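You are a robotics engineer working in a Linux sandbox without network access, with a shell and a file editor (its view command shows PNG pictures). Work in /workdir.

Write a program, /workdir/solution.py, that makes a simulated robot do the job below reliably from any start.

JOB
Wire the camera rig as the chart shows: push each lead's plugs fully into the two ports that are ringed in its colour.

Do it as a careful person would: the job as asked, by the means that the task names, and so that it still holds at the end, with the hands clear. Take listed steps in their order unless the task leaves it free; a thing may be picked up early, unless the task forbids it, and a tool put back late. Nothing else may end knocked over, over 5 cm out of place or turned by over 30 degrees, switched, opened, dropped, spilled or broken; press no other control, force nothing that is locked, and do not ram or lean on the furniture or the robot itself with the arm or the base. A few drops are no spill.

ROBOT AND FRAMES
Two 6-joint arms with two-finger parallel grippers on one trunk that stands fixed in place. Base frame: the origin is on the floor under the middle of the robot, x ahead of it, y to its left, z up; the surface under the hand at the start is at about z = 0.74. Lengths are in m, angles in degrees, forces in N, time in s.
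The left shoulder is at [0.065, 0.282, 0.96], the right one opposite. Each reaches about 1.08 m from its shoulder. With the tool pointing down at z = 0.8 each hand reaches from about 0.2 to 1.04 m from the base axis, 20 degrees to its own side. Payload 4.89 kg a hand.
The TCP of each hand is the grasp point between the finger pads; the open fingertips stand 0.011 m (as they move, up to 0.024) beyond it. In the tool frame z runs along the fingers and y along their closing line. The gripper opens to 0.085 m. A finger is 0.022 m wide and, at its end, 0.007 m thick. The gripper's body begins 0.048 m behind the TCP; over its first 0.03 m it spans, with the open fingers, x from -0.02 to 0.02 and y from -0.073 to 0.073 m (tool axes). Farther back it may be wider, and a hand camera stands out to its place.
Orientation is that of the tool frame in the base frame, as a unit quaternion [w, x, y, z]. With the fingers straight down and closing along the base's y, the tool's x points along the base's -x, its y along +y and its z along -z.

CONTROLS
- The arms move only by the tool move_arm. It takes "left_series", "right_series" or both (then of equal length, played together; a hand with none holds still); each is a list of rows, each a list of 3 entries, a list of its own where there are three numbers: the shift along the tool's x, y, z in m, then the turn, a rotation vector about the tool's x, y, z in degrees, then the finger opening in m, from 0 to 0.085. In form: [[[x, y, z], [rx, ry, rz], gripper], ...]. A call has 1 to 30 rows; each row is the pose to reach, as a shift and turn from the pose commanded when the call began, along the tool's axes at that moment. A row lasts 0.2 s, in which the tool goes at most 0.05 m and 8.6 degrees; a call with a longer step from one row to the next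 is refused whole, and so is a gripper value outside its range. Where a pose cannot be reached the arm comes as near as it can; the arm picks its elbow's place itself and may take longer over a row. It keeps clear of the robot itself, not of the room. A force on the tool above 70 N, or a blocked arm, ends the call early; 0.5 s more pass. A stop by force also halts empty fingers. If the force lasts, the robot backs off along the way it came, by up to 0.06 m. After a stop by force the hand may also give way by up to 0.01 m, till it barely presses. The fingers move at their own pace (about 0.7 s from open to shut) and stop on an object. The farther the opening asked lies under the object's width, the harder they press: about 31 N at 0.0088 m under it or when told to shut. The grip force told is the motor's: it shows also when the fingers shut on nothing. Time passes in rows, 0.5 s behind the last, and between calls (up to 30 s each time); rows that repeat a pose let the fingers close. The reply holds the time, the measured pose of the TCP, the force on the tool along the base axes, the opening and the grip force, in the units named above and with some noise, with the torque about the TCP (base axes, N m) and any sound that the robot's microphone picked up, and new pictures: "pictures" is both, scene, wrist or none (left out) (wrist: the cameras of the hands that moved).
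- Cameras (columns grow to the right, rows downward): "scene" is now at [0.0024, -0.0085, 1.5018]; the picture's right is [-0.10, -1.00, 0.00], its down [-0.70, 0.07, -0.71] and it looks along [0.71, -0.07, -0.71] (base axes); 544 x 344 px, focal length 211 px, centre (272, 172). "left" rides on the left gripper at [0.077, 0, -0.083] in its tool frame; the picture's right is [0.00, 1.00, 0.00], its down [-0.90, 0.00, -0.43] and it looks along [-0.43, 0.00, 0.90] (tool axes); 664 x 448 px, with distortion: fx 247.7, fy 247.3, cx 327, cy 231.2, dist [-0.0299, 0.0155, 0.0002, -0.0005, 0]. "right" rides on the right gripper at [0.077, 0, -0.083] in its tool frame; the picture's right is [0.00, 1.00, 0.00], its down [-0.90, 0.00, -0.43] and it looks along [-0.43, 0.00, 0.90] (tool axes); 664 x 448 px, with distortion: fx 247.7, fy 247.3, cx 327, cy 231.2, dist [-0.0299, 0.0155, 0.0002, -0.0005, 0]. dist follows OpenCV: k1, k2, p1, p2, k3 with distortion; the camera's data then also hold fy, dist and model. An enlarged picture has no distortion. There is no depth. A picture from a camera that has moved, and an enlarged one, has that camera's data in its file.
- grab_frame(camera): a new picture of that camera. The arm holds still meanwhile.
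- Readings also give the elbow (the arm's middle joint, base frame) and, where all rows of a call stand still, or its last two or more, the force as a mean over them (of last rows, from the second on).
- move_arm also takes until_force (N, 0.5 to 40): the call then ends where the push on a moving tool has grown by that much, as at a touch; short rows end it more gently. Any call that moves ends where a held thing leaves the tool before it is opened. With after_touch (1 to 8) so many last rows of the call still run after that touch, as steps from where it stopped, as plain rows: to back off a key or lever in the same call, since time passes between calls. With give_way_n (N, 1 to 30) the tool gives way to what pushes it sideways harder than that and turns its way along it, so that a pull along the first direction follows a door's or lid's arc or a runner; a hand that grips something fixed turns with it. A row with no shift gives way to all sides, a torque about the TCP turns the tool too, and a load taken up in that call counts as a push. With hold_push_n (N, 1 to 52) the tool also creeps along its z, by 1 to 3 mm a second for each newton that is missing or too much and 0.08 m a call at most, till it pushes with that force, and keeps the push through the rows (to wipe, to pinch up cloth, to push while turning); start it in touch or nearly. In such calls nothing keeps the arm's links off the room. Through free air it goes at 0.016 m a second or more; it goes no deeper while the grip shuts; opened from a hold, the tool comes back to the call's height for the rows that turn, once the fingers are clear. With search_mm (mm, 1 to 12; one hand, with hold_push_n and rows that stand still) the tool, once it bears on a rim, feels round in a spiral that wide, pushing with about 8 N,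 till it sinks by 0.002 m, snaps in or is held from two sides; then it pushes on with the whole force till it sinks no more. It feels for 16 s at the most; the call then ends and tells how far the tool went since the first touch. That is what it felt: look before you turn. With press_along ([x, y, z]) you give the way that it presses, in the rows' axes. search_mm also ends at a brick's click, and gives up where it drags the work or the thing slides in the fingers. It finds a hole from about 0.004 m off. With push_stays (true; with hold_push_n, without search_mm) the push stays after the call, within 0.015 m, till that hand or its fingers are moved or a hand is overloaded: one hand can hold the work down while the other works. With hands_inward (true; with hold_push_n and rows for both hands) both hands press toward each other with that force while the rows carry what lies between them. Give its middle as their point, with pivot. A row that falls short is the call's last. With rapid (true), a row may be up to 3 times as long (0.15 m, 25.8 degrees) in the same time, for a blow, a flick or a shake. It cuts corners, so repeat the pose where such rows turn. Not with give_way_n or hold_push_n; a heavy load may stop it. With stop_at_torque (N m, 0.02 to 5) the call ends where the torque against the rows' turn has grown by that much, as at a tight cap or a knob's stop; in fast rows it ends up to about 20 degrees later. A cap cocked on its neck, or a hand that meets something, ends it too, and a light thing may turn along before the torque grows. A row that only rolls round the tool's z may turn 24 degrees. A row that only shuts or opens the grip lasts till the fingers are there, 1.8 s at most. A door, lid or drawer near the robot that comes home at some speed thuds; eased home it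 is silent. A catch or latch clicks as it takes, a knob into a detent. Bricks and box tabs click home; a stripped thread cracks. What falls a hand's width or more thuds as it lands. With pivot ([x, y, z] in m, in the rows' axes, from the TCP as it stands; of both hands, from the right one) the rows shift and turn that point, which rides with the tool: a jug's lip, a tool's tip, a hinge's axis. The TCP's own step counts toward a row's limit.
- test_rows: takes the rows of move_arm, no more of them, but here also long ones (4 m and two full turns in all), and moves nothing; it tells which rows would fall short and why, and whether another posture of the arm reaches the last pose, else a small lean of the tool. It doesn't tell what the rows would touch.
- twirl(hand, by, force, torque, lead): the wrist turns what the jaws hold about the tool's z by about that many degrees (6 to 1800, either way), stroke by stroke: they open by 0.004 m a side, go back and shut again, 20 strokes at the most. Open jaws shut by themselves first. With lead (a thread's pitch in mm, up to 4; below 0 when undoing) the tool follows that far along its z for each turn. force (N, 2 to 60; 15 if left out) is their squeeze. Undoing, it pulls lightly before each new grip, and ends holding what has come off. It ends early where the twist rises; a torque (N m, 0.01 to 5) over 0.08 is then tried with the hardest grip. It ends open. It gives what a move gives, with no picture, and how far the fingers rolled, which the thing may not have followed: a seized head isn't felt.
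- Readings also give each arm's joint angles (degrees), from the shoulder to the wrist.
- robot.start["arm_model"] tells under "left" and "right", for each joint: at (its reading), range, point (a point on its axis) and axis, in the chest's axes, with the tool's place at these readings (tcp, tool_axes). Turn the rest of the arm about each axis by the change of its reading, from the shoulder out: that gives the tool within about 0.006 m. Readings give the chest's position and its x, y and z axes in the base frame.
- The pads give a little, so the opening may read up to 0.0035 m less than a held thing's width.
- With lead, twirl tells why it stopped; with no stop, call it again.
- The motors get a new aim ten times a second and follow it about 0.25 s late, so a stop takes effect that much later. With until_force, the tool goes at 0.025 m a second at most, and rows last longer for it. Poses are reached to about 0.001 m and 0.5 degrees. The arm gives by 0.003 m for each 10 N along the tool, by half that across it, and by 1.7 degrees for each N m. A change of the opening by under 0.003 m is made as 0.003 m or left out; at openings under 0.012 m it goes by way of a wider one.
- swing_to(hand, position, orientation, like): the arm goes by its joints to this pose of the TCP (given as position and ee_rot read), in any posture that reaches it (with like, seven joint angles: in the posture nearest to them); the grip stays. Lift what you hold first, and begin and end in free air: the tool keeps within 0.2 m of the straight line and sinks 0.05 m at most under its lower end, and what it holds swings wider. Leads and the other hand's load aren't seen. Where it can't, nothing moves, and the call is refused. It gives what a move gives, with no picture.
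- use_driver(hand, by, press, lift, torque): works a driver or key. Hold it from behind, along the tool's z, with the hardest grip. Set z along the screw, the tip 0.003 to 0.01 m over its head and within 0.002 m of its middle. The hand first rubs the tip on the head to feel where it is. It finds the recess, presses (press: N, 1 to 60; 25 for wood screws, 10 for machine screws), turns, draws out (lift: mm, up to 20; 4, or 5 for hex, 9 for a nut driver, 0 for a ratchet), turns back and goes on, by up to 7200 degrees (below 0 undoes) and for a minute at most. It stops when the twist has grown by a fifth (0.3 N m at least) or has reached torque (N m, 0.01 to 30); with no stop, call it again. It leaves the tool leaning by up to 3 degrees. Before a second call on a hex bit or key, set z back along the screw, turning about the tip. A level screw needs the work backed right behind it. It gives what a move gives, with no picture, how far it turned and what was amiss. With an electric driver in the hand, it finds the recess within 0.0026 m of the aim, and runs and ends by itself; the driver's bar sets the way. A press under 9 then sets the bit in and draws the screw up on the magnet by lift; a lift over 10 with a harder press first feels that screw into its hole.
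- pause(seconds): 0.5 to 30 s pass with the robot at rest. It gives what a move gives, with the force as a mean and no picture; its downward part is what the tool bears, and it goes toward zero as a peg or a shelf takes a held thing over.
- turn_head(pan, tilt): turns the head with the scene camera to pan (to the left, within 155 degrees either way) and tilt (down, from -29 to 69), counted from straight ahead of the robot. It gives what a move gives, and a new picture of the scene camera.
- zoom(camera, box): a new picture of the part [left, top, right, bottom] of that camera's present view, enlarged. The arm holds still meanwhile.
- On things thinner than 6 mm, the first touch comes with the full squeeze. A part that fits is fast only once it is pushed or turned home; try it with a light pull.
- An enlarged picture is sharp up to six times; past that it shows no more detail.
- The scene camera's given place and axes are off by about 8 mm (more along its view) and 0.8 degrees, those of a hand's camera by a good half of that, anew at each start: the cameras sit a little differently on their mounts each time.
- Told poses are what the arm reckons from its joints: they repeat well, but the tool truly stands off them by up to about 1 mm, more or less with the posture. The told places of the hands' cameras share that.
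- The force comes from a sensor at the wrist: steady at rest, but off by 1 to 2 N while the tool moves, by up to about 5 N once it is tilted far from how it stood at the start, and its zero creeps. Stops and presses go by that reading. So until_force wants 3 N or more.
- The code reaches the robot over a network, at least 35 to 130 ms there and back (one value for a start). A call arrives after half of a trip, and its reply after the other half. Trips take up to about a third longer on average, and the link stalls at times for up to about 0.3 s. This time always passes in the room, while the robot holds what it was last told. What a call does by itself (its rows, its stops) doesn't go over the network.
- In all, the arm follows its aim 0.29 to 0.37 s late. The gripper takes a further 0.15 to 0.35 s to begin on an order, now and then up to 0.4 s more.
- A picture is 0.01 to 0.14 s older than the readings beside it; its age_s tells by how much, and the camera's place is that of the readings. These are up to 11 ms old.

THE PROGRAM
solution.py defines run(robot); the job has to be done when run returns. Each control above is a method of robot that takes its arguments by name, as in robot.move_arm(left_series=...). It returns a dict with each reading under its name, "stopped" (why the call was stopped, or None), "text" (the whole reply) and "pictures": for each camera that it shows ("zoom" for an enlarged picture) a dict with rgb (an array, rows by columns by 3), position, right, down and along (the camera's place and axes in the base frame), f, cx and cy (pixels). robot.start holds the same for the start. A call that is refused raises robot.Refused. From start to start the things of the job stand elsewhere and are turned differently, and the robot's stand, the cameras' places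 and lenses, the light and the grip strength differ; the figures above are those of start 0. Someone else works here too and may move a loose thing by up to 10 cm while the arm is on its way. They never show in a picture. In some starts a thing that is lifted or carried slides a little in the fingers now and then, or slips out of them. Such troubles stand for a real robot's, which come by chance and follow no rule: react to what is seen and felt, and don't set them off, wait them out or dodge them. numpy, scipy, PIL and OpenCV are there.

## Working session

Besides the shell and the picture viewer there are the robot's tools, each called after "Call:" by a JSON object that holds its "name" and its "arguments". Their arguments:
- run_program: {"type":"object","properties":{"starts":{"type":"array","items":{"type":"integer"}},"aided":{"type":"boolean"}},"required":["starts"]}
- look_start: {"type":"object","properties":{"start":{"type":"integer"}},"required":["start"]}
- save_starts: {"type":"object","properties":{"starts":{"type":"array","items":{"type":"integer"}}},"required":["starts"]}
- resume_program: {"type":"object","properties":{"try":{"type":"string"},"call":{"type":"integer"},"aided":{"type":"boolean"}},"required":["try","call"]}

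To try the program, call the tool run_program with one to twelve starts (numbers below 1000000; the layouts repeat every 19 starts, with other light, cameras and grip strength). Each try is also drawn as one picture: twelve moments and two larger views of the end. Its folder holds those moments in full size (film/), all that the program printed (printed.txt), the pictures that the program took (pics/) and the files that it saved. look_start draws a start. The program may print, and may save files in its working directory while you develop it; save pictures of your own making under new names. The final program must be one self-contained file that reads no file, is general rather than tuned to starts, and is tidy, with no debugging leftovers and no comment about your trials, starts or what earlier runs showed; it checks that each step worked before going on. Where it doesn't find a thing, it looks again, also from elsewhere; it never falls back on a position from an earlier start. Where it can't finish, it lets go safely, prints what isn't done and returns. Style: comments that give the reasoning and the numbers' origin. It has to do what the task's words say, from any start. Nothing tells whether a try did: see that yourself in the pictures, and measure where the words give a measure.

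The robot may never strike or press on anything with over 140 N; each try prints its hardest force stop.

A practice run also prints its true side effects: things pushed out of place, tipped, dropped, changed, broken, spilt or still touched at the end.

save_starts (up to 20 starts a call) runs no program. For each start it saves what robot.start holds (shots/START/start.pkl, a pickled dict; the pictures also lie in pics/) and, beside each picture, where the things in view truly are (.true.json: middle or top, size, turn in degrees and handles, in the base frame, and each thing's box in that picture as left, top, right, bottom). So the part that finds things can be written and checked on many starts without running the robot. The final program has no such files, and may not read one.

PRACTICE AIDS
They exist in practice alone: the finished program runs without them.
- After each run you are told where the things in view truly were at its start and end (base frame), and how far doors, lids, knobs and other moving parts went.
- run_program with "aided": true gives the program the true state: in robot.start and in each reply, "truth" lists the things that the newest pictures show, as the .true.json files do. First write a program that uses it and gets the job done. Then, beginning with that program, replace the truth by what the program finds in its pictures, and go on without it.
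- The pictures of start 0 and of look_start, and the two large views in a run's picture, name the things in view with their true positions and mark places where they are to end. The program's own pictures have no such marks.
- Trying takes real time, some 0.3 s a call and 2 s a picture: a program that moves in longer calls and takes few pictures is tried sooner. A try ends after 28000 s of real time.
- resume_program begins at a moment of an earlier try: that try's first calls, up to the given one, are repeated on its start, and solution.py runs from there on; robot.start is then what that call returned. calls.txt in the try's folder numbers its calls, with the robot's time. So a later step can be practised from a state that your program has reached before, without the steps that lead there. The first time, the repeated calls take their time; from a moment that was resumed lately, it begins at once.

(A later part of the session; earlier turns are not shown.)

```bash
cd /workdir; cat src/c_motion.py
```

```text
# ---------------------------------------------------------------- arms and room

class Arm:
    """Reach and bulk of one arm, elbow up and wrist as at the start, from the robot's model."""

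    def __init__(self, side, reading):
        model = reading["arm_model"][side]
        points = np.array(model["point"]) + reading["chest position"]
        across, roll = np.array(model["axis"])[[1, 6]]
        wrist = points[6] + roll * ((points[5] - points[6]) @ roll)
        self.base = points[0]
        self.upper = np.linalg.norm(np.cross(points[3] - points[1], across))
        self.fore = np.linalg.norm(np.cross(points[4] - points[3], across))
        self.offset = (wrist - self.base) @ across
        self.link = np.linalg.norm(wrist - points[5])
        self.hand = np.linalg.norm(np.add(model["tcp"], reading["chest position"]) - wrist)
        # A nearly straight arm follows badly, so the elbow keeps a bend of 18 degrees.
        self.span = abs(self.upper + self.fore * np.exp(1j * np.radians(18)))

    def balls(self, tool, gap):
        """Balls (x, y, z, radius) that fill hand, wrist and forearm; None if out of reach."""
        wrist = tool.p - self.hand * tool.R[:, 2]
        out = wrist - self.base
        azimuth = np.arctan2(out[1], out[0]) - np.arcsin(self.offset / max(np.hypot(*out[:2]), 0.2))
        ahead = np.array([np.cos(azimuth), np.sin(azimuth), 0])
        across = np.array([-ahead[1], ahead[0], 0])
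        link = np.cross(tool.R[:, 2], across)
        # The wrist keeps 20 degrees off its dead centre, and the last joint as far off its stop.
        if np.linalg.norm(link) < 0.34 or unit(link) @ tool.R[:, 0] > 0.9:
            return None
        knuckle = wrist - self.link * unit(link)
        end = knuckle - self.offset * across
        span = np.linalg.norm(end - self.base)
        if not 0.25 < span < self.span:
            return None
        rise = (np.arctan2(end[2] - self.base[2], (end - self.base) @ ahead)
                + np.arccos((self.upper ** 2 + span ** 2 - self.fore ** 2) / (2 * self.upper * span)))
        elbow = self.base + self.upper * (np.cos(rise) * ahead + np.sin(rise) * UP)
        joints = [wrist + 0.02 * unit(link), knuckle, (knuckle + end) / 2, end,
                  *(end + share * (elbow - end) for share in (0.2, 0.4, 0.6))]
        # The gripper, as the task gives it and as the other hand's camera shows it.
        half, tip = gap / 2, PAD_Z - 0.0125 * (gap / FULLY_OPEN) ** 2
        pad = [[edge * (PAD_X - size), half + size, tip - up, size]
               for edge in (-1, 1) for up, size in ((0.004, 0.004), (0.015, 0.005), (0.027, 0.0065))]
        finger = np.array([*pad, [0, half + 0.012, tip - 0.045, 0.016],
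                           [0, half / 2 + 0.030, -0.045, 0.020], [0, 0.052, -0.065, 0.021]])
        body = [[0, 0, -0.075, 0.030], [0, 0, -0.125, 0.042], [0, 0, -0.18, 0.045]]
        camera = [[0.08, 0, -0.098, 0.018], [0.05, 0, -0.115, 0.014]]
        block = [[-0.041, y, z, 0.016] for y in (-0.006, 0.006) for z in (-0.098, -0.113)]   # opposite it
        gripper = np.r_[finger, finger * [1, -1, 1, 1], body, camera, block]
        return np.r_[np.c_[tool.place(gripper[:, :3]), gripper[:, 3]],
                     np.c_[joints, np.full(len(joints), 0.052)]]


class Room:
    """What the arms have to keep off: table, rig, standing plugs, chart and walls."""

    def __init__(self, rig):
        self.rig = rig
        self.frame = rig.pose           # chart and table stay where they are if the rig is moved
        self.sides = {}                 # by hand: a point of the table's side edge, and its normal

    def see_side(self, view, side):
        """Find the table's edge on that side, and take it for a wall unless the floor shows there."""
        sign = 1 if side == "left" else -1
        along, out = np.arange(-0.15, 0.12, 0.01), np.arange(0.3, 1.0, 0.004)
        cells = np.stack(np.meshgrid(along, sign * out, [-HUB_HEIGHT], indexing="ij"), -1)[:, :, 0]
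        pixels = view.project(self.frame.place(cells))
        mat, light = sample(view.mask("mat"), pixels) > 0.5, sample(view.hsv, pixels)[..., 2]
        mat = cv2.morphologyEx(mat.astype(np.uint8), cv2.MORPH_OPEN, np.ones((1, 5)))
        ends = np.array([(x, out[row > 0][-1]) for x, row in zip(along, mat) if row.any()])
        if len(ends) >= 8:
            slope, end = theilslopes(ends[:, 1], ends[:, 0])[:2]
            normal = unit(np.array([-np.clip(slope, -0.15, 0.15), sign, 0]))
            beyond = light[(out > end + 0.04) & view.shows(pixels)]
            note("side", side, end, len(beyond), np.median(beyond) / np.median(light[mat > 0]))  #DEV
            # The floor is darker than the mat, and a wall lighter.
            if len(beyond) < 20 or np.median(beyond) > 0.9 * np.median(light[mat > 0]):
                self.sides[side] = self.frame.place([0, sign * end, 0]), self.frame.R @ normal

    def clearance(self, balls, others=None):
        """The least distance of the balls from the room, and from other balls."""
        points = balls[:, :3]
        standing = [self.rig.ports[key] + [[-0.008, -0.009, 0], [0.008, 0.009, BODY + BOOT + 0.005]]
                    for key in self.rig.plugged]
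        boxes = np.array([*RIG_BOXES, *standing])
        on_rig = box_distance(self.rig.pose.local(points)[:, None], boxes[:, 0], boxes[:, 1]).min(1)
        level = self.frame.local(points) + HUB_HEIGHT * UP
        upright = level - np.outer(CHART_LEAN * level[:, 2], [1, 0, 0])
        chart = 0.95 * box_distance(upright, [CHART_FOOT, -0.28, -1], [1, 0.28, CHART_HEIGHT])
        walls = [(point - points) @ normal + 0.01 for point, normal in self.sides.values()]
        least = np.min(np.min([level[:, 2], on_rig, chart, *walls], 0) - balls[:, 3])
        if others is None:
            return least
        apart = np.linalg.norm(points[:, None] - others[:, :3], axis=2) - balls[:, 3:] - others[:, 3]
        return min(least, apart.min() - 0.02)


def spread(path, shift, angle):
    """Poses along a path of straight legs, no more than `shift` and `angle` apart."""
    poses = [path[0]]
    for start, end in zip(path, path[1:]):
        count = max(1, int(np.ceil(np.max(np.divide(start.gap_to(end), (shift, angle))))))
        step = start.step_to(end)
        poses += [start @ Pose.of(step * (n + 1) / count) for n in range(count)]
    return poses


class Hand:
    """One hand: its readings, its camera, and the moves that take it round the room."""

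    MARGIN = 0.012      # kept from the room on the way; the aim is cut short by less at corners

    def __init__(self, robot, side):
        self.robot, self.side = robot, side
        self.sign = 1 if side == "left" else -1
        self.arm = Arm(side, robot.start)
        self.read(robot.start)
        self.aim = self.pose                # rows count from the commanded pose, so it is kept
        self.opening = min(self.gap, FULLY_OPEN)
        self.mount = self.pose.inverse() @ camera_pose(robot.start["pictures"][side])
        self.mount_error = Pose()
        self.gains = colour_gains(robot.start["pictures"][side])
        self.plug = self.held = None        # what it holds, and that plug's pose in the tool frame
        self.trail = []                     # the way by which that plug came to the rig
        self.stopped = self.cut_short = False       # the last move: by a force, or for any reason
        self.popped = False                 # whether a plug was heard to come out of its port
        self.room = self.other = None

    def read(self, reply):
        w, x, y, z = reply[self.side + "_ee_rot"]
        self.pose = Pose(reply[self.side + "_position"], Rotation.from_quat([x, y, z, w]).as_matrix())
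        self.force = np.array(reply[self.side + "_wrist_force"])
        self.gap = reply[self.side + "_finger_gap"]

    def send(self, poses, opening=None, **options):
        """One call with these poses as its rows."""
        self.opening = self.opening if opening is None else float(opening)
        steps = [self.aim.step_to(pose) for pose in poses]
        rows = [[step[:3].tolist(), np.degrees(step[3:]).tolist(), self.opening] for step in steps]
        try:
            reply = self.robot.move_arm(**{self.side + "_series": rows}, **options)
        except self.robot.Refused as refusal:
            raise Setback(f"a move was refused: {refusal}") from None
        self.read(reply)
        self.other.read(reply)
        self.stopped = bool(reply["stopped"])
        self.popped |= "pop" in reply["text"]
        self.cut_short = self.stopped or "out of reach" in reply["text"]
        if "on the row's line" in reply["text"]:
            line = spread([self.aim, *poses], 0.0002, 1)
            self.aim = min(line, key=lambda pose: np.linalg.norm(pose.p - self.pose.p))
        else:
            self.aim = self.pose if self.cut_short else poses[-1]
        told(self, reply, poses)  #DEV
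        return reply

    def follow(self, path, opening=None, speed=0.23, **options):
        """Go along the path with an even start and stop. True if the move ran to its end."""
        ticks = 4                           # a row is made of up to this many fine steps
        fine = spread([self.aim, *path], speed * 0.2 / ticks, min(8.2, speed * 100) / ticks)
        ramp = [1, 2, 3] if speed < 0.1 else [2]
        while len(fine) > 1:
            count = min(len(fine) - 1, ticks * 20)
            sizes = []
            while sum(sizes) < count:
                ends = [ramp[n] for n in (len(sizes),) if n < len(ramp)]
                left = count - sum(sizes)
                ends += [size for n, size in enumerate(ramp) if left <= sum(ramp[:n + 1])]
                sizes.append(min(left, ticks, *ends))
            rows = [fine[n] for n in np.cumsum(sizes)]
            self.send(rows + rows[-1:] * (count == len(fine) - 1), opening, **options)
            if self.cut_short:
                return False
            fine = fine[count:]
        # The kept aim drifts off the commanded pose by about 1 mm a move. At rest in free air the
        # hand's pose tells where that is, to about as much, so the two are averaged.
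        if "until_force" not in options:
            self.aim = self.aim.toward(self.pose, 0.5)
        return True

    def room_for(self, tool, gap):
        """How far the bare arm would keep off the room in that pose; -1 if it is out of reach."""
        balls = self.arm.balls(tool, gap)
        return -1 if balls is None else self.room.clearance(balls)

    def clearance(self, tool, gap):
        """The same with what the hand holds, and off the other arm too."""
        balls = self.arm.balls(tool, gap)
        if balls is None:
            return -1
        if self.plug:
            along = np.outer([self.plug.tip - 0.003, -0.006, -0.014, -0.022, -0.033], UP)
            load = np.c_[(tool @ self.held).place(along), [0.004, 0.008, 0.008, 0.008, 0.004]]
            balls = np.r_[balls, load]
        return self.room.clearance(balls, self.other.arm.balls(self.other.pose, self.other.gap))

    def routes(self, goal):
        """Ways to the goal: straight, then ever higher, then round by the robot's side."""
        start = self.aim
        yield [goal]
        for back, rises in ((0, (0, 0.015, 0.03, 0.05, 0.08, 0.12)), (0.08, (0.03, 0.1)), (0.2, (0.1,))):
            for rise, share in itertools.product(rises, (0.35, 0)):
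                level = max(start.p[2], goal.p[2]) + rise
                first, last = start.toward(goal, share), start.toward(goal, 0.7 if back else 1)
                yield [pose.shifted([-back, 0, level - pose.p[2]]) for pose in (first, last)] + [goal]
        # The shortest turn may lead over the wrist's stop. Pointing down, the hand turns the other way.
        yaws = np.linspace(*(heading(np.cross(pose.R[:, 1], UP)) for pose in (start, goal)), 3)
        for rise in (0.03, 0.1):
            places = np.linspace(start.p, goal.p, 3) * [1, 1, 0] + UP * (max(start.p[2], goal.p[2]) + rise)
            yield [Pose(place, tool_axes(yaw, 0)) for place, yaw in zip(places, yaws)] + [goal]

    def route(self, goal, gap):
        """The first route that keeps the margin, or as much of it as its ends do."""
        at_start, at_goal = self.clearance(self.aim, gap), self.clearance(goal, gap)
        if at_goal < 0:
            return None

        def clear(pose, gain):
            allowed = min(at_end - 0.001 + gain * np.linalg.norm(pose.p - end.p)
                          for at_end, end in ((at_start, self.aim), (at_goal, goal)))
            return self.clearance(pose, gap) >= min(self.MARGIN, allowed)

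        return next((path for gain in (0.2, 0) for path in self.routes(goal)
                     if all(clear(pose, gain) for pose in spread([self.aim, *path], 0.015, 5))), None)

    def move(self, path, opening=None, **options):
        """Follow the path, and check that the hand still has its plug. True if it got there.

        With a plug it goes slowly, so that the cord does not fling the lead's other plug.
        """
        arrived = self.follow(path, opening, 0.09 if self.plug else 0.23, **options)
        self.check_grip()
        return arrived

    def lost_plug(self):
        return self.plug and self.gap < self.plug.thickness - 0.003

    def check_grip(self):
        if self.lost_plug():
            self.plug = None
            raise Setback("the plug slipped from the fingers")

    def go(self, goal, opening=None, **options):
        """Go to the goal by a clear route; the other hand makes way if it has to."""
        if np.all(np.less(self.aim.gap_to(goal), (0.002, 1))):
            return
        for first in (True, False):
            path = self.route(goal, max(self.gap, self.opening, opening or 0))
            if path and self.move(path, opening, **options):
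                return
            if path and self.stopped:
                raise Setback("something held the hand back on its way")
            if not (first and not self.other.plug and self.other.park()):
                raise Setback("the hand has no clear way")

    def feel_to(self, goal):
        """Go to the goal, but stop if a cord catches the hand: 8 N pull a plug out or drag the rig.

        The sensor's zero moves by up to 0.1 N for each degree of turn, so it goes 16 at a time.
        """
        path = self.route(goal, self.gap) or [goal]
        for pose in spread([self.aim, *path], 1, 16)[1:]:
            before = self.force
            self.go(pose, until_force=4.5)
            note("  feel %.1f" % np.linalg.norm(self.force - before))  #DEV
            if np.linalg.norm(self.force - before) > 3.5:
                raise Setback("something held the hand back on its way")

    def back_out(self):
        """Leave the leads by going back along the fingers, then up to 0.03 m over their loops.

        A loop that has caught on the block under the gripper comes off that way; a turn pulls it.
        """
        for back in (0.05, 0.025, 0):
            first = self.aim.shifted(-back * self.aim.R[:, 2])
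            rise = self.room.rig.table() + 0.15 - first.p[2]
            path = [first, first.shifted(UP * rise)]
            if rise > 0 and all(self.clearance(pose, self.gap) > 0.005 for pose in path):
                self.follow(path)
                return

    def lower(self, goal):
        """Go down to the goal, or to a touch; gives how far above the goal the hand stands.

        What the arm now stands off its aim sideways is taken out on the way.
        """
        miss = (self.pose.p - self.aim.p) * [1, 1, 0]
        self.follow([goal.shifted(-miss)], speed=0.05, until_force=4)
        return self.pose.p[2] - goal.p[2]

    def ease_off(self):
        """Take the push off, by aiming for where the hand stands."""
        self.send([self.aim.toward(self.pose, 0.5), self.pose, self.pose])

    def let_go(self, opening, away):
        """Open the fingers where they are, then move away by that shift."""
        self.send([self.aim], opening)
        self.plug = None
        self.follow([self.aim.shifted(away)])

    def home(self):
        """A pose high up and to the hand's own side, from which its camera sees the rig."""
        return Pose([0.49, self.room.frame.p[1] + self.sign * 0.26, 1.03], tool_axes(-self.sign * 38, 28))

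    def park(self):
        """Go home if the hand is not there and the way is clear. True if it went."""
        path = self.aim.gap_to(self.home())[0] > 0.01 and self.route(self.home(), FULLY_OPEN)
        return bool(path) and self.follow(path, FULLY_OPEN)

    def viewpoint(self, target, yaw, lean, distance):
        """The tool pose from which the camera sees the target 8 degrees off its picture's middle,
        on the side away from the fingers."""
        axes = tool_axes(yaw, lean)
        sight = axes @ self.mount.R @ turn([1, 0, 0], 8)[:, 2]
        return Pose(target - distance * sight - axes @ self.mount.p, axes)

    def look(self, points=None):
        """An enlarged picture that takes in the points; without points, the whole picture."""
        lens = self.robot.start["pictures"][self.side]
        size = np.array(lens["rgb"].shape[1::-1])
        low, high = np.zeros(2), size
        if points is not None:
            seen = (self.pose @ self.mount @ self.mount_error).local(points)
            uv = seen[:, :2] / np.maximum(seen[:, 2:], 0.01) * lens["f"] + [lens["cx"], lens["cy"]]
            half = size / 2 * np.clip(np.max(np.ptp(uv, axis=0) / size), 1 / 6, 1)  # sharp up to 6 times
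            middle = np.clip((uv.min(0) + uv.max(0)) / 2, half, size - half)
            low, high = middle - half, middle + half
        reply = self.robot.zoom(camera=self.side, box=[int(round(v)) for v in (*low, *high)])
        return View(reply["pictures"]["zoom"], self.side, self.gains, self.mount_error)
```

```bash
cd /workdir; sed -n 1,330p src/d_job.py
```

```text
# ---------------------------------------------------------------- taking a plug

class Clutter:
    """How high things stand round a plug that lies at `pose`, as far as one picture tells."""

    def __init__(self, view, plug, pose, table, reach):
        def laid(mask, z):
            return view.from_above(mask, np.r_[pose.p[:2], z], reach, 0.001)[0] > 0.5

        def disc(size):
            return cv2.getStructuringElement(cv2.MORPH_ELLIPSE, (size, size))

        def wider_than(cells, size):
            return cv2.morphologyEx(cells.astype(np.uint8), cv2.MORPH_OPEN, disc(size))

        # Other leads are taken to lie as high as this plug: a cord reaches 2 mm over its axis and
        # a plug 8. The plug itself, swollen by 1.5 mm for the blur, is no obstacle.
        level = pose.place(-UP * BODY / 2)[2]
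        coloured = np.max([view.mask(colour) for colour in COLOURS], 0)
        own = [(pose.place(part)[:, None] + around(0, 0.0015)).reshape(-1, 3) for part in plug.parts]
        leads, bodies = np.zeros((2, *laid(coloured, level).shape), np.uint8)
        for colour, (_, _, tip_width, tip) in PLUGS.items():
            lead = laid(view.without(view.mask(colour), own), level)
            leads |= wider_than(lead, 2)
            bodies |= wider_than(lead, 8)
            # The metal tips have no colour, so each body is drawn out by a tip's length both ways.
            for outline in cv2.findContours(wider_than(lead, 8), cv2.RETR_EXTERNAL, cv2.CHAIN_APPROX_NONE)[0]:
                middle, sides, angle = cv2.minAreaRect(outline)
                drawn = [side + 2000 * tip if side == max(sides) else 1000 * tip_width for side in sides]
                cv2.fillConvexPoly(leads, cv2.boxPoints((middle, drawn, angle)).round().astype(np.int32), 1)
        # A tray's rim is as beige as its floor, but it is the 4 mm that border on the mat.
        rim = table + RIM_HEIGHT
        mat = wider_than(laid(view.mask("mat"), rim), 3)
        tray = wider_than(~laid(coloured, rim) & (mat == 0), 3)
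        for _ in range(16):                 # the mat goes on under a plug that lies along a rim
            mat = cv2.dilate(mat, disc(3)) & (tray == 0)
        rims = tray & cv2.dilate(mat, disc(9))
        dark = wider_than(laid((view.hsv[..., 2] > 0.15).astype(np.float32), rim) == 0, 5)
        self.tops = np.max([leads * (level + 0.002), bodies * (level + 0.008), (rims | dark) * rim], 0)
        self.corner = pose.p[:2] - reach

    def depth(self, points):
        """How deep the points would stick in those things, as a root mean square."""
        cells = np.clip(np.round((points[:, :2] - self.corner) / 0.001), 0, len(self.tops) - 1)
        return np.sqrt(np.mean(np.maximum(0, self.tops[tuple(cells.astype(int).T)] - points[:, 2]) ** 2))


class Grasp:
    """A way to take a loose plug, with the tool tilted from above it toward its cord."""

    FREE = 0.0003       # the depth in clutter that a graze of the fingers' very edge comes to

    def __init__(self, plug, pose, tilt, back, flipped=False):
        """`back` is how far behind the face the middle of the pads' contact lies. The camera is
        on the side of the tip; a flipped grasp has the tool turned half round."""
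        axis = pose.R[:, 2]
        ahead = -axis if flipped else axis
        across = unit(np.cross(ahead, UP))
        over = np.cross(across, ahead)
        sin, cos, tan = (f(np.radians(tilt)) for f in (np.sin, np.cos, np.tan))
        axes = np.c_[cos * ahead + sin * over, across, sin * ahead - cos * over]
        body = pose.place(plug.parts[0]) - pose.p
        self.width = np.ptp(body @ across)
        # The pads' lowest corner goes to 1.5 mm over what the plug lies on.
        depth = min(np.max(body @ over), 0.007) - 0.0015
        side, tan = (1 if tilt >= 0 else -1), max(abs(tan), 1e-6)
        contact = -depth * tan, min(depth / tan, 2 * PAD_X / cos - depth * tan)
        self.bite = pose.p - back * axis
        corner = self.bite - side * np.mean(contact) * ahead - depth * over
        self.tool = Pose(corner - axes @ [-side * PAD_X, 0, PAD_Z], axes)
        self.opening = self.width + 0.007
        self.held = self.tool.inverse() @ pose
        self.tilt, self.back = tilt, back

    def fingertips(self):
        """Points on the undersides of the fingers, all along their way from open to shut."""
        edge = [(x, PAD_Z) for x in np.linspace(-PAD_X, PAD_X, 9)]
        edge += [(x, PAD_Z - up) for x in (-PAD_X, PAD_X) for up in (0.003, 0.006, 0.009, 0.012)]
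        sides = np.arange(self.width / 2 + 0.001, self.opening / 2 + 0.008, 0.0015)
        return self.tool.place([(x, y, z) for x, z in edge for y in (*sides, *-sides)])


def spare(held):
    """How far the pads stay off the port's face when a plug that is held like that is home."""
    return -held.local([[PAD_X, 0, PAD_Z], [-PAD_X, 0, PAD_Z]])[:, 2].max()


# ---------------------------------------------------------------- the job

class Job:
    HOVER = 0.018       # of the tip over the port while it is aimed: its ring still shows whole

    def __init__(self, robot):
        self.hands = left, right = Hand(robot, "left"), Hand(robot, "right")
        left.other, right.other = right, left
        self.plugs = {colour: Plug(colour) for colour in COLOURS}
        self.rig = self.room = None
        self.done = set()                   # the ports whose plugs were felt or seen to be home
        self.lay_by = None                  # where the plug in hand can be put down again
        self.lay_bys = {colour: [] for colour in COLOURS}       # where plugs were moved to so far
        self.failed = []                    # the grasps that did not work, and are not tried again
        self.balked = set()                 # the ports at which a push has failed
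        self.snags = 0                      # how often a cord has held a hand back
        self.in_doubt = False               # whether a setback may have shifted the rig

    def set_rig(self, rig):
        self.rig, self.room = rig, Room(rig)
        for hand in self.hands:
            hand.room = self.room

    # ------------------------------------------------------------ survey

    def find_rings(self):
        """The rings' rough places. The hands look in turn, from the free air up and behind them."""
        z = TABLE_GUESS + HUB_HEIGHT + 0.005
        for (x, y), hand in itertools.product(((0.5, 0.2), (0.45, 0.3), (0.52, 0.12)), self.hands):
            hand.follow([Pose([x, hand.sign * y, 1.12], tool_axes(0, 28))], FULLY_OPEN)
            blobs = ring_blobs(hand.look(), z)
            if blobs:                       # blur washes out some rings unless they are enlarged
                middle = np.median([point for _, point in blobs], 0)
                rings = ring_rows(ring_blobs(hand.look(around(middle, np.array([0.14, 0.24, 0]))), z))
                note("first look", hand.side, len(blobs), bool(rings), hand.gains)  #DEV
                if rings:
                    return rings
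        raise Setback("the rig's rings are not to be seen")

    def survey(self):
        """Find the rig, measure its ports and both hand cameras' mounts, and find the walls."""
        for hand in self.hands:
            if hand.look().rgb.std() < 0.03:        # a picture of the table has 0.15 or more
                raise Setback(f"the {hand.side} hand's camera shows nothing")
        self.set_rig(Rig(self.find_rings()))
        middle, views = self.rig.rings().mean(0), []
        # Turns about two axes show where a camera sits on its hand; near and far views show the
        # scale. These four (inward yaw, lean, distance, sideways) settle it to about 0.5 mm.
        for hand in self.hands:
            for yaw, lean, distance, aside in ((-30, 12, 0.2, 0.1), (0, 55, 0.21, -0.03),
                                               (70, 35, 0.23, 0), (0, 25, 0.42, 0)):
                target = middle + [0, hand.sign * aside, 0]
                poses = (hand.viewpoint(target, -hand.sign * yaw, lean + more, distance)
                         for more in (0, 10, 20))
                pose = next((p for p in poses if hand.room_for(p, FULLY_OPEN) > 0.04), None)
                if pose:
                    hand.go(pose, FULLY_OPEN)
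                    views.append(hand.look(np.concatenate([around(r, 0.035) for r in self.rig.rings()])))
            hand.park()
        mounts = self.rig.calibrate(views)
        self.set_rig(self.rig)
        note("rig", self.rig.pose.p.round(4), heading(self.rig.pose.R[:, 0]).round(2))  #DEV
        for hand in self.hands:
            hand.mount_error = mounts[hand.side]
            self.room.see_side(self.overview(hand), hand.side)
        return self.rig

    def overview(self, hand, x=-0.03, y=0.31):
        """A picture of the table about this place of the rig's frame, y to the hand's side."""
        target = self.room.frame.place([x, hand.sign * y, -HUB_HEIGHT])
        poses = (hand.viewpoint(target, 0, lean, 0.27) for lean in (-5, 5, 15, 25))
        pose = next((pose for pose in poses if hand.room_for(pose, FULLY_OPEN) > 0.02), None)
        if pose is None:
            raise Setback("the hand cannot get over the table to look")
        hand.other.park()                   # before or after, as the arms let each other by
        hand.go(pose, FULLY_OPEN)
        hand.other.park()
        return hand.look()

    def find_rig(self, hand):
        """See if the rig still stands where it stood, from far enough to take in 10 cm round it."""
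        middle = self.rig.rings().mean(0)
        for pose in (hand.home(), *(hand.viewpoint(middle, -hand.sign * yaw, lean, 0.36)
                                    for yaw, lean in ((0, 25), (40, 35)))):
            hand.go(pose, FULLY_OPEN)
            view = hand.look(around(middle, np.array([0.17, 0.24, 0])))
            if self.rig.find(view):
                self.in_doubt = False
                return
        raise Setback("the rig's rings are not to be seen")

    # ------------------------------------------------------------ finding a loose plug

    def loose_blobs(self, view, plug):
        """Where the view shows blobs like this colour's plugs, other than rings and chart."""
        hidden = []
        for key in ((plug.colour, "hub"), (plug.colour, "device")):
            ring = self.rig.port(key) + circle(RING_RADIUS + 0.002, 12)
            standing = self.rig.port(key) + around(UP * 0.02, np.array([0.01, 0.01, 0.02]))
            hidden += [ring, standing] if key in self.rig.plugged else [ring]
        blobs = plug.blobs(view, view.at_height(view.centre, self.rig.table() + 0.01), 0.33, hidden)
        return [blob for blob in blobs if self.room.frame.local(blob)[0] < CHART_FOOT + 0.02]

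    def loose_plug(self, plug):
        """A hand that sees a loose plug of the colour, its wide and close pictures, and the pose.

        The search begins on the side of the lead's device, and then goes over the whole table.
        """
        first = self.hands[int(self.rig.ports[plug.colour, "device"][1] < 0)]
        for hand, x, y in ((first, -0.03, 0.31), (first, -0.03, 0.06), (first.other, -0.03, 0.25),
                           (first, 0.08, 0.12), (first.other, 0.08, 0.08), (first, 0.1, 0.36),
                           (first, -0.15, 0.2)):
            wide = self.overview(hand, x, y)
            # Of a lead's two plugs the inner one goes first: the outer one is then dragged less
            # near to the tray's inner rim. One that could not be taken makes way for the other.
            blobs = sorted(self.loose_blobs(wide, plug)[:3], key=lambda blob: hand.sign * blob[1])
            for blob in sorted(blobs, key=lambda blob: sum(
                    np.linalg.norm((grasp.bite - blob)[:2]) < 0.025 for grasp in self.failed)):
                view = hand.look(around(blob, np.array([0.045, 0.045, 0.003])))
                pose, share = plug.fit_lying([view], blob, self.rig.table())
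                note("lying", plug.colour, hand.side, describe(self, pose), "share %.2f" % share)  #DEV
                if share > 0.5:
                    return hand, wide, view, pose
        raise Setback("no loose plug of the colour is to be seen")

    # ------------------------------------------------------------ choosing a grasp

    def seat(self, hand, plug, key, held):
        """The tool pose in which the plug, held like that, is home in the port; or None."""
        if spare(held) < 0.0003:
            return None
        yaws = (0, 180) if plug.flat else range(-180, 180, 5)
        tools = [self.rig.home(key, yaw) @ held.inverse() for yaw in yaws]
        # The hand comes from the front if it can, else from its own side.
        front = self.rig.pose.R @ turn(UP, -hand.sign)[:, 1]
        return next((tool for tool in sorted(tools, key=lambda tool: -tool.R[:, 1] @ front)[:25]
                     if all(hand.room_for(tool.shifted(UP * up), plug.width) > 0.003
                            for up in (0.008, plug.tip + self.HOVER))), None)

    def possible(self, hand, grasp):
        """Whether the hand has room to come down into the grasp, and none like it has failed."""
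        if any(np.linalg.norm(grasp.bite - failed.bite) < 0.005
               and grasp.tool.R[:, 2] @ failed.tool.R[:, 2] > 0.9 for failed in self.failed):
            return False
        return all(hand.room_for(grasp.tool.shifted(UP * up), grasp.opening) > 0.003 for up in (0.005, 0.016, 0.03))

    def ready_grasp(self, hand, plug, key, pose, clutter, choosy=True):
        """The best grasp that leaves the plug ready for its port; or None.

        With a tilt under 40 degrees the camera all but touches the rig at the port. Such grasps,
        and those that graze something, are a last resort.
        """
        depth, least_tilt = (Grasp.FREE, 40) if choosy else (np.inf, 30)
        grasps = [Grasp(plug, pose, tilt, back) for tilt in range(least_tilt, 61, 5)
                  for back in np.arange(0.013, 0.0235, 0.001)]
        rated = [(clutter.depth(g.fingertips()), g) for g in grasps if spare(g.held) > 0.003]
        rated.sort(key=lambda r: r[0] / 0.0001 + abs(r[1].tilt - 50) / 10 + abs(spare(r[1].held) - 0.005) / 0.003)
        unfit = set()                       # tilts with which the hand cannot get to the port
        for met, grasp in rated:
            if met <= depth and grasp.tilt not in unfit and self.possible(hand, grasp):
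                # The cord may swivel the plug in the fingers by some 6 degrees, either way.
                if all(self.seat(hand, plug, key, Grasp(plug, pose, grasp.tilt + swivel, 0.024).held)
                       for swivel in (-6, 6)):
                    note("ready grasp tilt", grasp.tilt, "back %.1f spare %.1f depth %.2f" % (grasp.back * 1000, spare(grasp.held) * 1000, met * 1000))  #DEV
                    return grasp
                unfit.add(grasp.tilt)
        return None

    def any_grasp(self, hand, plug, pose, clutter, depth=Grasp.FREE):
        """The best free grasp that merely lifts the plug; or None."""
        grasps = [Grasp(plug, pose, tilt, back, flipped) for tilt in (0, 20, -20, 40, -40)
                  for back in np.arange(0.004, 0.025, 0.002) for flipped in (False, True)]
        rated = [(clutter.depth(grasp.fingertips()), grasp) for grasp in grasps]
        rated.sort(key=lambda r: r[0] / 0.0001 + abs(r[1].tilt) / 40 + abs(r[1].back - BODY / 2) / 0.006
                   + r[1].tool.R[0, 0])
        grasp = next((grasp for met, grasp in rated if met <= depth and self.possible(hand, grasp)), None)
        note("any grasp", grasp and (grasp.tilt, round(grasp.back * 1000), round(clutter.depth(grasp.fingertips()) * 1000, 2)), "least depth %.2f" % (min(r[0] for r in rated) * 1000))  #DEV
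        return grasp

    # ------------------------------------------------------------ picking up and putting down

    def pick(self, plug, key):
        """Get a plug of the colour into a hand, held ready for the port; gives that hand."""
        for turns_left in (3, 2, 1, 0):
            hand, wide, view, pose = self.loose_plug(plug)
            clutter = Clutter(view, plug, pose, self.rig.table(), 0.05)
            grasp = (self.ready_grasp(hand, plug, key, pose, clutter, turns_left > 0)
                     or self.any_grasp(hand, plug, pose, clutter, np.inf)
                     or Grasp(plug, pose, 0, BODY / 2, flipped=pose.R[0, 2] > 0))
            pose = self.look_closer(hand, plug, view, pose, grasp)
            clutter = Clutter(view, plug, pose, self.rig.table(), 0.05)
            grasp = self.ready_grasp(hand, plug, key, pose, clutter, turns_left > 0)
            if grasp:
                self.take(hand, plug, grasp)
                self.lay_by = pose
                return hand
            # It lies out of reach, turned the wrong way or against something: move it first.
            grasp = self.any_grasp(hand, plug, pose, clutter, Grasp.FREE if turns_left % 2 else np.inf)
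            if grasp:
                self.lay_by = self.free_spot(hand, plug, wide, pose, grasp.held)
                self.take(hand, plug, grasp, roughly=True)
                self.put_down(hand)
            else:
                self.rake(hand, plug, pose, clutter)
        raise Setback("the plug does not come to lie so that it can be taken")

    def look_closer(self, hand, plug, view, pose, grasp):
        """A second look, from close by, gives the height and shows if the plug is still there."""
        poses = [grasp.tool.shifted(up * UP - back * grasp.tool.R[:, 2])
                 for back, up in ((0.06, 0), (0.04, 0.015), (0.02, 0.03), (0, 0.04), (0, 0.07), (0, 0.1), (0, 0.02))]
        wide = grasp.opening + 0.02
        hand.go(next((p for p in poses if hand.room_for(p, wide) > 0.008), poses[-1]), wide)
        middle = pose.place(-UP * BODY / 2)
        near = hand.look(around(middle, np.array([0.035, 0.035, 0.003])))
        pose, share = plug.fit_lying([view, near], middle, self.rig.table())
        note("lying2", plug.colour, describe(self, pose), "share %.2f" % share)  #DEV
        if share < 0.45:
            raise Setback("the plug does not lie as it was seen")
        return pose

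    def take(self, hand, plug, grasp, roughly=False):
        """Grip and lift a plug. With `roughly`, a shallow grip or one across its corners will do."""
        self.failed.append(grasp)           # till it has worked
        hand.send([hand.aim], grasp.opening)
        hand.go(grasp.tool.shifted(UP * 0.016))
        # The plug's height is seen only to 2 mm or so, so the fingers feel for what it lies on.
        # A touch that comes too soon may be the sensor's noise, and counts only if it comes twice.
        for _ in range(2):
            short = hand.lower(grasp.tool.shifted(-UP * 0.003)) - 0.003
            if short < 0.002:
                break
        note("descent short %.1f" % (short * 1000), "miss", ((hand.pose.p - grasp.tool.p) * 1000).round(1), "z %.1f" % ((hand.pose.p[2] - grasp.tool.p[2] + grasp.fingertips()[:, 2].min() - self.rig.table()) * 1000), hand.force)  #DEV
        # Fingers that stop over the tray's floor stand on a rim, and get hold of too little.
        on_floor = grasp.fingertips()[:, 2].min() + short < self.rig.table() + 0.0065
        if short > (0.0035 if on_floor or roughly else 0.001):
            hand.follow([hand.aim.shifted(UP * 0.03)])
            raise Setback("the fingers met something over the plug")
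        hand.send([hand.aim.shifted(UP * 0.0012)])
        hand.send([hand.aim], 0)
        # The gap tells which sides are gripped, and whether a cord is caught too.
        gap = hand.gap
```

```bash
cd /workdir; sed -n 330,600p src/d_job.py
```

```text
        gap = hand.gap
        askew = plug.flat and plug.width < gap < np.hypot(plug.width, plug.thickness)
        flat = abs(gap - plug.width) < 0.0012 or (askew and roughly)
        if not flat and abs(gap - plug.thickness) > 0.0012:
            hand.let_go(grasp.opening, UP * 0.03)
            raise Setback(f"the fingers shut to {gap * 1000:.0f} mm, which is not the plug's size")
        seen = hand.pose.inverse() @ grasp.tool @ grasp.held
        axis, closing = unit(seen.R[:, 2] * [1, 0, 1]), np.eye(3)[1]
        hand.plug, hand.trail = plug, []
        hand.held = plug.frame(seen.p * [1, 0, 1], axis, closing if flat else np.cross(closing, axis))
        hand.move([hand.aim.shifted(UP * 0.02)])
        self.failed.remove(grasp)

    def laying(self, hand, held, spot):
        """The tool pose that lays a plug, held like that, at the spot; or None.

        It lies level if the hand has room for that, and else is set down tip first.
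        """
        level = unit(spot.R[:, 2] * [1, 1, 0])
        own = Plug.frame(held.place(-UP * BODY / 2), held.R[:, 2], np.eye(3)[1])
        for pitch, side in itertools.product((0, 20, 40, 60), (1, -1)):
            across = np.cross(level, UP)
            axis = turn(across, -pitch) @ level
            middle = spot.place(-UP * BODY / 2) - axis[2] * 0.025 * UP
            tool = Plug.frame(middle, axis, side * across) @ own.inverse()
            if tool.R[2, 2] < -0.3 and min(hand.room_for(tool.shifted(UP * up), 0.025) for up in (0.005, 0.03)) > 0.003:
                return tool
        return None

    def free_spot(self, hand, plug, wide, pose, held):
        """A near place, not tried yet, where the plug would lie free and could be taken well."""
        clutter = Clutter(wide, plug, pose, self.rig.table(), 0.3)
        middle = pose.place(-UP * BODY / 2)
        ends = [self.rig.port(end) for end in self.rig.plugged if end[0] == plug.colour]
        patch = np.array([(0, y, z) for y in np.arange(-0.024, 0.025, 0.002) for z in np.arange(-0.035, 0.02, 0.002)])
        spots = []
        # The part of the table in front of and beside the rig, from the trays' front to their back.
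        for x, y in itertools.product(np.arange(-0.14, 0.07, 0.02), np.arange(-0.4, 0.41, 0.02)):
            place = self.room.frame.place([x, y, 0.01 - HUB_HEIGHT])
            cord = ends[0] - place if ends else np.array([0.2, 0, 0])
            reach = np.linalg.norm(cord)
            if not 0.15 < reach < 0.3 or self.room.clearance(np.array([[*place + UP * 0.02, 0]])) < 0.029:
                continue
            # The cord drags a plug that lies over 0.27 m from its other end, and turns one that
            # points away from its own lie. Such spots count as farther off, the more so the worse.
            again = sum(np.linalg.norm(place - tried) < 0.03 for tried in self.lay_bys[plug.colour])
            cost = np.linalg.norm(place - middle) + again + 30 * max(0, reach - 0.27)
            for twist in (0, -20, 20, -40, 40):
                axis = -turn(UP, 0.65 * heading(cord) + twist)[:, 0]
                spot = plug.frame(place + axis * BODY / 2, axis, np.cross(UP, axis))
                # It may come to lie 15 mm farther out and swung by 15 degrees; at best it is within
                # reach even so.
                if clutter.depth(spot.place(patch) - UP * 0.005) < Grasp.FREE / 2:
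                    spots += [(cost + (abs(twist) - swing) / 50, swing, place, spot) for swing in (15, 0)]
        for _, swing, place, spot in sorted(spots, key=lambda spot: spot[0]):
            swung = [Pose(spot.p + [swing / 1000, 0, 0], turn(UP, by) @ spot.R) for by in (-swing, swing)]
            if (all(self.possible(hand, Grasp(plug, lying, 45, GRIP_BACK)) for lying in swung)
                    and self.laying(hand, held, spot)):
                note("spot", describe(self, spot), swing)  #DEV
                self.lay_bys[plug.colour].append(place)
                return spot
        raise Setback("there is no free place to lay the plug")

    def put_down(self, hand):
        if hand.trail:                      # going back the same way undoes what has caught
            hand.move(hand.trail[::-1])
        tool = self.laying(hand, hand.held, self.lay_by)
        if tool is None:
            raise Setback("the hand has no room to put the plug down")
        hand.go(tool.shifted(UP * 0.02))
        short = hand.lower(tool.shifted(-UP * 0.004))
        note("put down short %.1f" % (short * 1000))  #DEV
        hand.let_go(hand.gap + 0.008, UP * 0.03)
        # What failed at this place did so with a plug that lay otherwise.
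        self.failed = [grasp for grasp in self.failed if np.linalg.norm(grasp.bite - self.lay_by.p) > 0.05]

    def rake(self, hand, plug, pose, clutter):
        """Push a plug off the rim that it lies against, with shut fingers that pass over the rim."""
        grasps = [Grasp(plug, pose, 0, BODY / 2, flipped) for flipped in (False, True)]
        grasp = min(grasps, key=lambda grasp: grasp.tool.R[0, 0])
        middle, across = pose.place(-UP * BODY / 2), grasp.tool.R[:, 1]
        beside = np.array([(out, along) for out in np.arange(0.007, 0.018, 0.001) for along in (-0.01, 0, 0.01)])
        way = min((across, -across), key=lambda way: clutter.depth(
            middle + beside @ [way, pose.R[:, 2]] - UP * 0.005))
        # Shut, the fingers are 14 mm thick; they start 2 mm off the plug, and touch the rim first.
        start = grasp.tool.shifted(-way * (grasp.width / 2 + 0.009))
        start.p[2] = self.rig.table() + RIM_HEIGHT + PAD_Z
        self.failed.append(grasp)
        if middle[2] > self.rig.table() + RIM_HEIGHT + 0.003 or hand.room_for(start.shifted(UP * 0.005), 0) < 0.003:
            raise Setback("the plug lies where the hand cannot take it")
        hand.go(start.shifted(UP * 0.015), 0)
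        short = hand.lower(start.shifted(-UP * 0.001))
        hand.follow([hand.aim.shifted(UP * 0.001)])
        hand.follow([hand.aim.shifted(way * 0.027)], speed=0.05, until_force=6)
        note("rake short %.1f" % (short * 1000), "way", way.round(2), hand.force)  #DEV
        hand.follow([hand.aim.shifted(UP * 0.03)])

    # ------------------------------------------------------------ aiming

    def carry(self, hand, hover):
        """Bring a plug near its port, past the leads that are finished.

        Their loops stand behind the hub, up to 0.12 m high, and may hang out over the tray. So the
        hand turns while it is over the table, to lean away from them, and then slides along 0.04 m
        in front of the ports. After a snag there it goes over the loops instead.
        """
        end = hover.shifted(self.rig.pose.R @ [-0.04, 0, 0.11 if self.snags % 2 else 0.05])
        along = self.rig.pose.R[:, 1]
        line = spread([end.shifted(along * ((hand.aim.p - end.p) @ along)), end], 0.02, 1)
        start = next((pose for pose in line if hand.room_for(pose, hand.gap) > 0.02), end)
        hand.feel_to(start)
        hand.trail = [start]
        self.snags += 1                     # till it is through
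        hand.feel_to(end)
        self.snags -= 1
        hand.trail.append(end)

    def watchpoints(self, hand, key, tool):
        """Poses from which the other hand sees the plug from the side, the best first.

        At 70 degrees from the holding hand's view, the plugs beside it no longer hide it. The poses
        lie at least 12 degrees apart, so that a cord that hides it from one may not from the next.
        """
        watcher, target = hand.other, self.rig.port(key) + UP * 0.025
        yaw = heading(np.cross(tool.R[:, 1], UP))
        options = []
        for side, angle, lean, distance in itertools.product(
                (1, -1), (68, 82, 96, 54), (45, 30, 58), (0.25, 0.3, 0.21, 0.36)):
            azimuth = (yaw + side * angle + 180) % 360 - 180
            if -12 < -watcher.sign * azimuth < 115:     # from farther across, the arms meet
                cost = abs(angle - 70) / 15 + abs(45 - lean) / 12 + abs(distance - 0.25) / 0.06
                options.append((cost, watcher.viewpoint(target, azimuth, lean, distance)))
        holder, poses = hand.arm.balls(tool, 0.03), []
        for _, pose in sorted(options, key=lambda option: option[0]):
            if len(poses) < 5 and all(pose.gap_to(other)[1] > 12 for other in poses):
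                balls = watcher.arm.balls(pose, FULLY_OPEN)
                if balls is not None and self.room.clearance(balls, holder) > 0.02:
                    poses.append(pose)
        if not poses:
            raise Setback("the other hand finds no place to watch from")
        return poses

    def sight(self, hand, key, watchpoints):
        """Measure the rig's place and how the plug is held, with both hands' cameras.

        Cords may hide the plug, so side views are added till they show most of one outline.
        """
        port, plug = self.rig.port(key), hand.plug
        points = np.r_[around(port, np.array([0.06, 0.06, 0])),
                       around((hand.pose @ hand.held).p + UP * 0.015, 0.035)]
        sides = []
        for _ in range(3):
            watchpoints.sort(key=lambda pose: not hand.other.route(pose, FULLY_OPEN))
            hand.other.go(watchpoints[0], FULLY_OPEN)
            hand.check_grip()
            sides.append(hand.other.look(points))
            views = [hand.look(points), *sides]
            if self.rig.register(views):
                tool = views[0].told @ hand.mount.inverse()
                pose, share = plug.fit_held(views, Fingers(hand.side, tool, hand.gap), hand.held)
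                step = hand.held.step_to(tool.inverse() @ pose)  #DEV
                note("sight", key, "share %.2f" % share, "moved in hand", (step[:3] * 1000).round(1), np.degrees(step[3:]).round(1), "y %.1f spare %.1f" % ((tool.inverse() @ pose).p[1] * 1000, spare(tool.inverse() @ pose) * 1000))  #DEV
                if share > 0.64 + 0.14 * len(sides):
                    hand.held = tool.inverse() @ pose
                    return
            watchpoints.append(watchpoints.pop(0))
        raise Setback("the plug and its ring could not be made out")

    def aim(self, hand, key, skip):
        """Bring the plug over its port, measure it there, and give the tool's pose for home."""
        hover = watchpoints = None
        for _ in range(5):
            seat = self.seat(hand, hand.plug, key, hand.held)
            if seat is None:
                raise Setback("as the plug is held, the hand cannot bring it to the port")
            wanted = seat.shifted(UP * (hand.plug.tip + self.HOVER))
            if hover and np.all(np.less(hover.gap_to(wanted), (0.006, 8))):
                return seat
            if not hand.trail and any(row == "hub" for _, row in self.rig.plugged):
                self.carry(hand, wanted)
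            hover = wanted
            hand.go(hover)
            if not watchpoints or hand.clearance(hover, 0.03) < 0.01:
                watchpoints = self.watchpoints(hand, key, hover)
                watchpoints = watchpoints[skip:] + watchpoints[:skip]
            self.sight(hand, key, watchpoints)
        raise Setback("the plug does not stay put in the fingers")

    # ------------------------------------------------------------ pushing home

    @staticmethod
    def steer(hand, seat, drop, force=np.zeros(3)):
        """Go down by `drop`, and bring the grip back over the hole, since the arm bends under a push.

        What the hole itself pushes the hand aside (0.3 mm for each N) is not fought.
        """
        grip = hand.held.place(-UP * GRIP_BACK)
        off = hand.pose.place(grip) - seat.place(grip) - 0.0003 * force
        axes = seat.R @ hand.pose.R.T @ hand.aim.R
        goal = Pose(hand.aim.place(grip) - [off[0], off[1], drop] - axes @ grip, axes)
        return hand.send([hand.aim.toward(goal, 0.5), goal, goal])

    def push(self, hand, seat):
        """Push the plug home in steps. True if it is; False if it bears on the rim, jams or slips."""
        grip, rest, snapped = hand.held.place(-UP * GRIP_BACK), hand.force, False
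        for _ in range(18):
            force = hand.force - rest
            left = (hand.pose.place(grip) - seat.place(grip))[2]
            note("  push left %.1f" % (left * 1000), "off", ((hand.pose.place(grip) - seat.place(grip))[:2] * 1000).round(2), "F", force.round(1), "turn %.2f" % hand.pose.gap_to(seat)[1], "snap" * snapped)  #DEV
            # The plugs snap in at 18 N at most, and nothing resists before the tip is in.
            on_rim = force[2] > 6 and left > hand.plug.tip - 0.0007
            amiss = on_rim or force[2] > 34 or left < -0.002 or hand.lost_plug() or hand.cut_short
            if amiss or (snapped and left < 0.0015):
                break
            snapped |= "snap" in self.steer(hand, seat, 0.004, force)["text"]
        hand.ease_off()
        return snapped and left < 0.003

    def insert(self, hand, key):
        plug = hand.plug
        # The plug is least well seen in the pads' plane, so later tries are set off in that plane,
        # by what the tip's chamfer takes up.
        for tries, aside in enumerate((0, 0, 0.0012, -0.0012)):
            seat = self.aim(hand, key, tries)
            seat = seat.shifted(aside * np.cross(UP, seat.R[:, 1]))
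            hand.follow([seat.shifted(UP * (plug.tip + 0.004))], speed=0.09)
            self.steer(hand, seat, hand.pose.p[2] - seat.p[2] - plug.tip - 0.0015)
            home = self.push(hand, seat)
            if home or hand.lost_plug():
                hand.let_go(max(hand.gap, plug.thickness) + 0.012, -0.05 * hand.aim.R[:, 2])
                self.rig.plugged.add(key)
                if not home:
                    raise Setback("the plug slipped from the fingers at the port")
                return
            self.balked.add(key)
            hand.move([hand.aim.shifted(UP * (plug.tip + 0.012))])
        raise Setback("the plug does not go in")

    def lift_cord(self, key):
        """Feel for a cord over the port with empty fingers, and bend it up and away.

        A cord that hangs there gets pinched under the plug, and that feels just like the catch. It
        springs back if it is pushed aside, but keeps the bend of a lift by 0.04 m.
        """
        over = self.rig.port(key) + UP * (PAD_Z + 0.002)
        ways = ((hand, Pose(over, self.rig.pose.R @ tool_axes(hand.sign * yaw, 0)))
                for hand in sorted(self.hands, key=lambda hand: -hand.sign * over[1]) for yaw in (-90, 90))
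        hand, tool = next((way for way in ways if way[0].room_for(way[1].shifted(UP * 0.01), 0.04) > 0.002),
                          (None, None))
        if hand is None:
            raise Setback("no hand has room to feel for a cord over the port")
        hand.other.park()
        hand.go(tool.shifted(UP * 0.13), 0.04)
        hand.lower(tool)
        hand.send([hand.aim], 0)
        note("lift cord", key, hand.side, "short %.1f gap %.1f" % ((hand.pose.p - tool.p)[2] * 1000, hand.gap * 1000))  #DEV
        if hand.gap > 0.0015:
            between_rows = 0.025 if key[1] == "hub" else -0.025
            hand.follow([hand.aim.shifted(self.rig.pose.R @ [between_rows, 0, 0.04])], until_force=4)
        hand.let_go(0.02, tool.p + UP * 0.13 - hand.aim.p)
```

```bash
cd /workdir; ls runs | tail -40 | tr '\n' ' '; echo; for d in runs/050*; do ls $d | head -20; break; done; grep -h standing runs/050*2061*/log.txt | head -20
```

```text
034_start2044 035_start2044 036_start2044 037_start2044 038_start2044 039_start2044 040_start2048 040_start2049 040_start2050 040_start2051 040_start2052 040_start2053 040_start2054 040_start2055 040_start2056 040_start2057 040_start2058 040_start2059 041_start2048 042_start2048 043_start2048 044_start2048 045_start2048 046_start2048 047_start2048 048_start2048 049_start2048 050_start2060 050_start2061 050_start2062 050_start2063 050_start2064 050_start2065 050_start2066 050_start2067 050_start2068 050_start2069 050_start2070 050_start2071 051_start2061 
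calls.txt
film
film.png
log.txt
pics
printed.txt
replies.pkl
solution.py
 302.0 #203 standing ('orange', 'device') out 0.3 share 2.38 of 4
 302.0 #203 standing ('yellow', 'device') out -0.0 share 2.31 of 4
 302.0 #203 standing ('purple', 'device') out 0.5 share 1.81 of 4
 302.0 #203 standing ('red', 'device') out -0.0 share 2.13 of 4
 302.0 #203 standing ('green', 'device') out 0.1 share 1.92 of 4
 302.0 #203 standing ('blue', 'device') out -0.6 share 2.13 of 4
 794.0 #520 standing ('orange', 'device') out -0.2 share 2.45 of 4
 794.0 #520 standing ('yellow', 'hub') out 0.6 share 2.85 of 4
 794.0 #520 standing ('red', 'hub') out 0.0 share 2.57 of 4
 794.0 #520 standing ('green', 'hub') out 0.5 share 2.54 of 4
 794.0 #520 standing ('blue', 'hub') out 0.6 share 1.88 of 4
 794.0 #520 standing ('orange', 'hub') out 0.5 share 2.81 of 4
 794.0 #520 standing ('yellow', 'device') out 0.0 share 1.82 of 4
 794.0 #520 standing ('purple', 'device') out -0.3 share 1.72 of 4
 794.0 #520 standing ('red', 'device') out -0.5 share 1.93 of 4
 794.0 #520 standing ('green', 'device') out -0.4 share 1.89 of 4
 794.0 #520 standing ('blue', 'device') out 0.2 share 1.90 of 4
 847.3 #553 standing ('orange', 'device') out -0.3 share 2.56 of 4
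 847.3 #553 standing ('yellow', 'hub') out 0.7 share 2.71 of 4
 847.3 #553 standing ('red', 'hub') out 0.1 share 2.22 of 4
```

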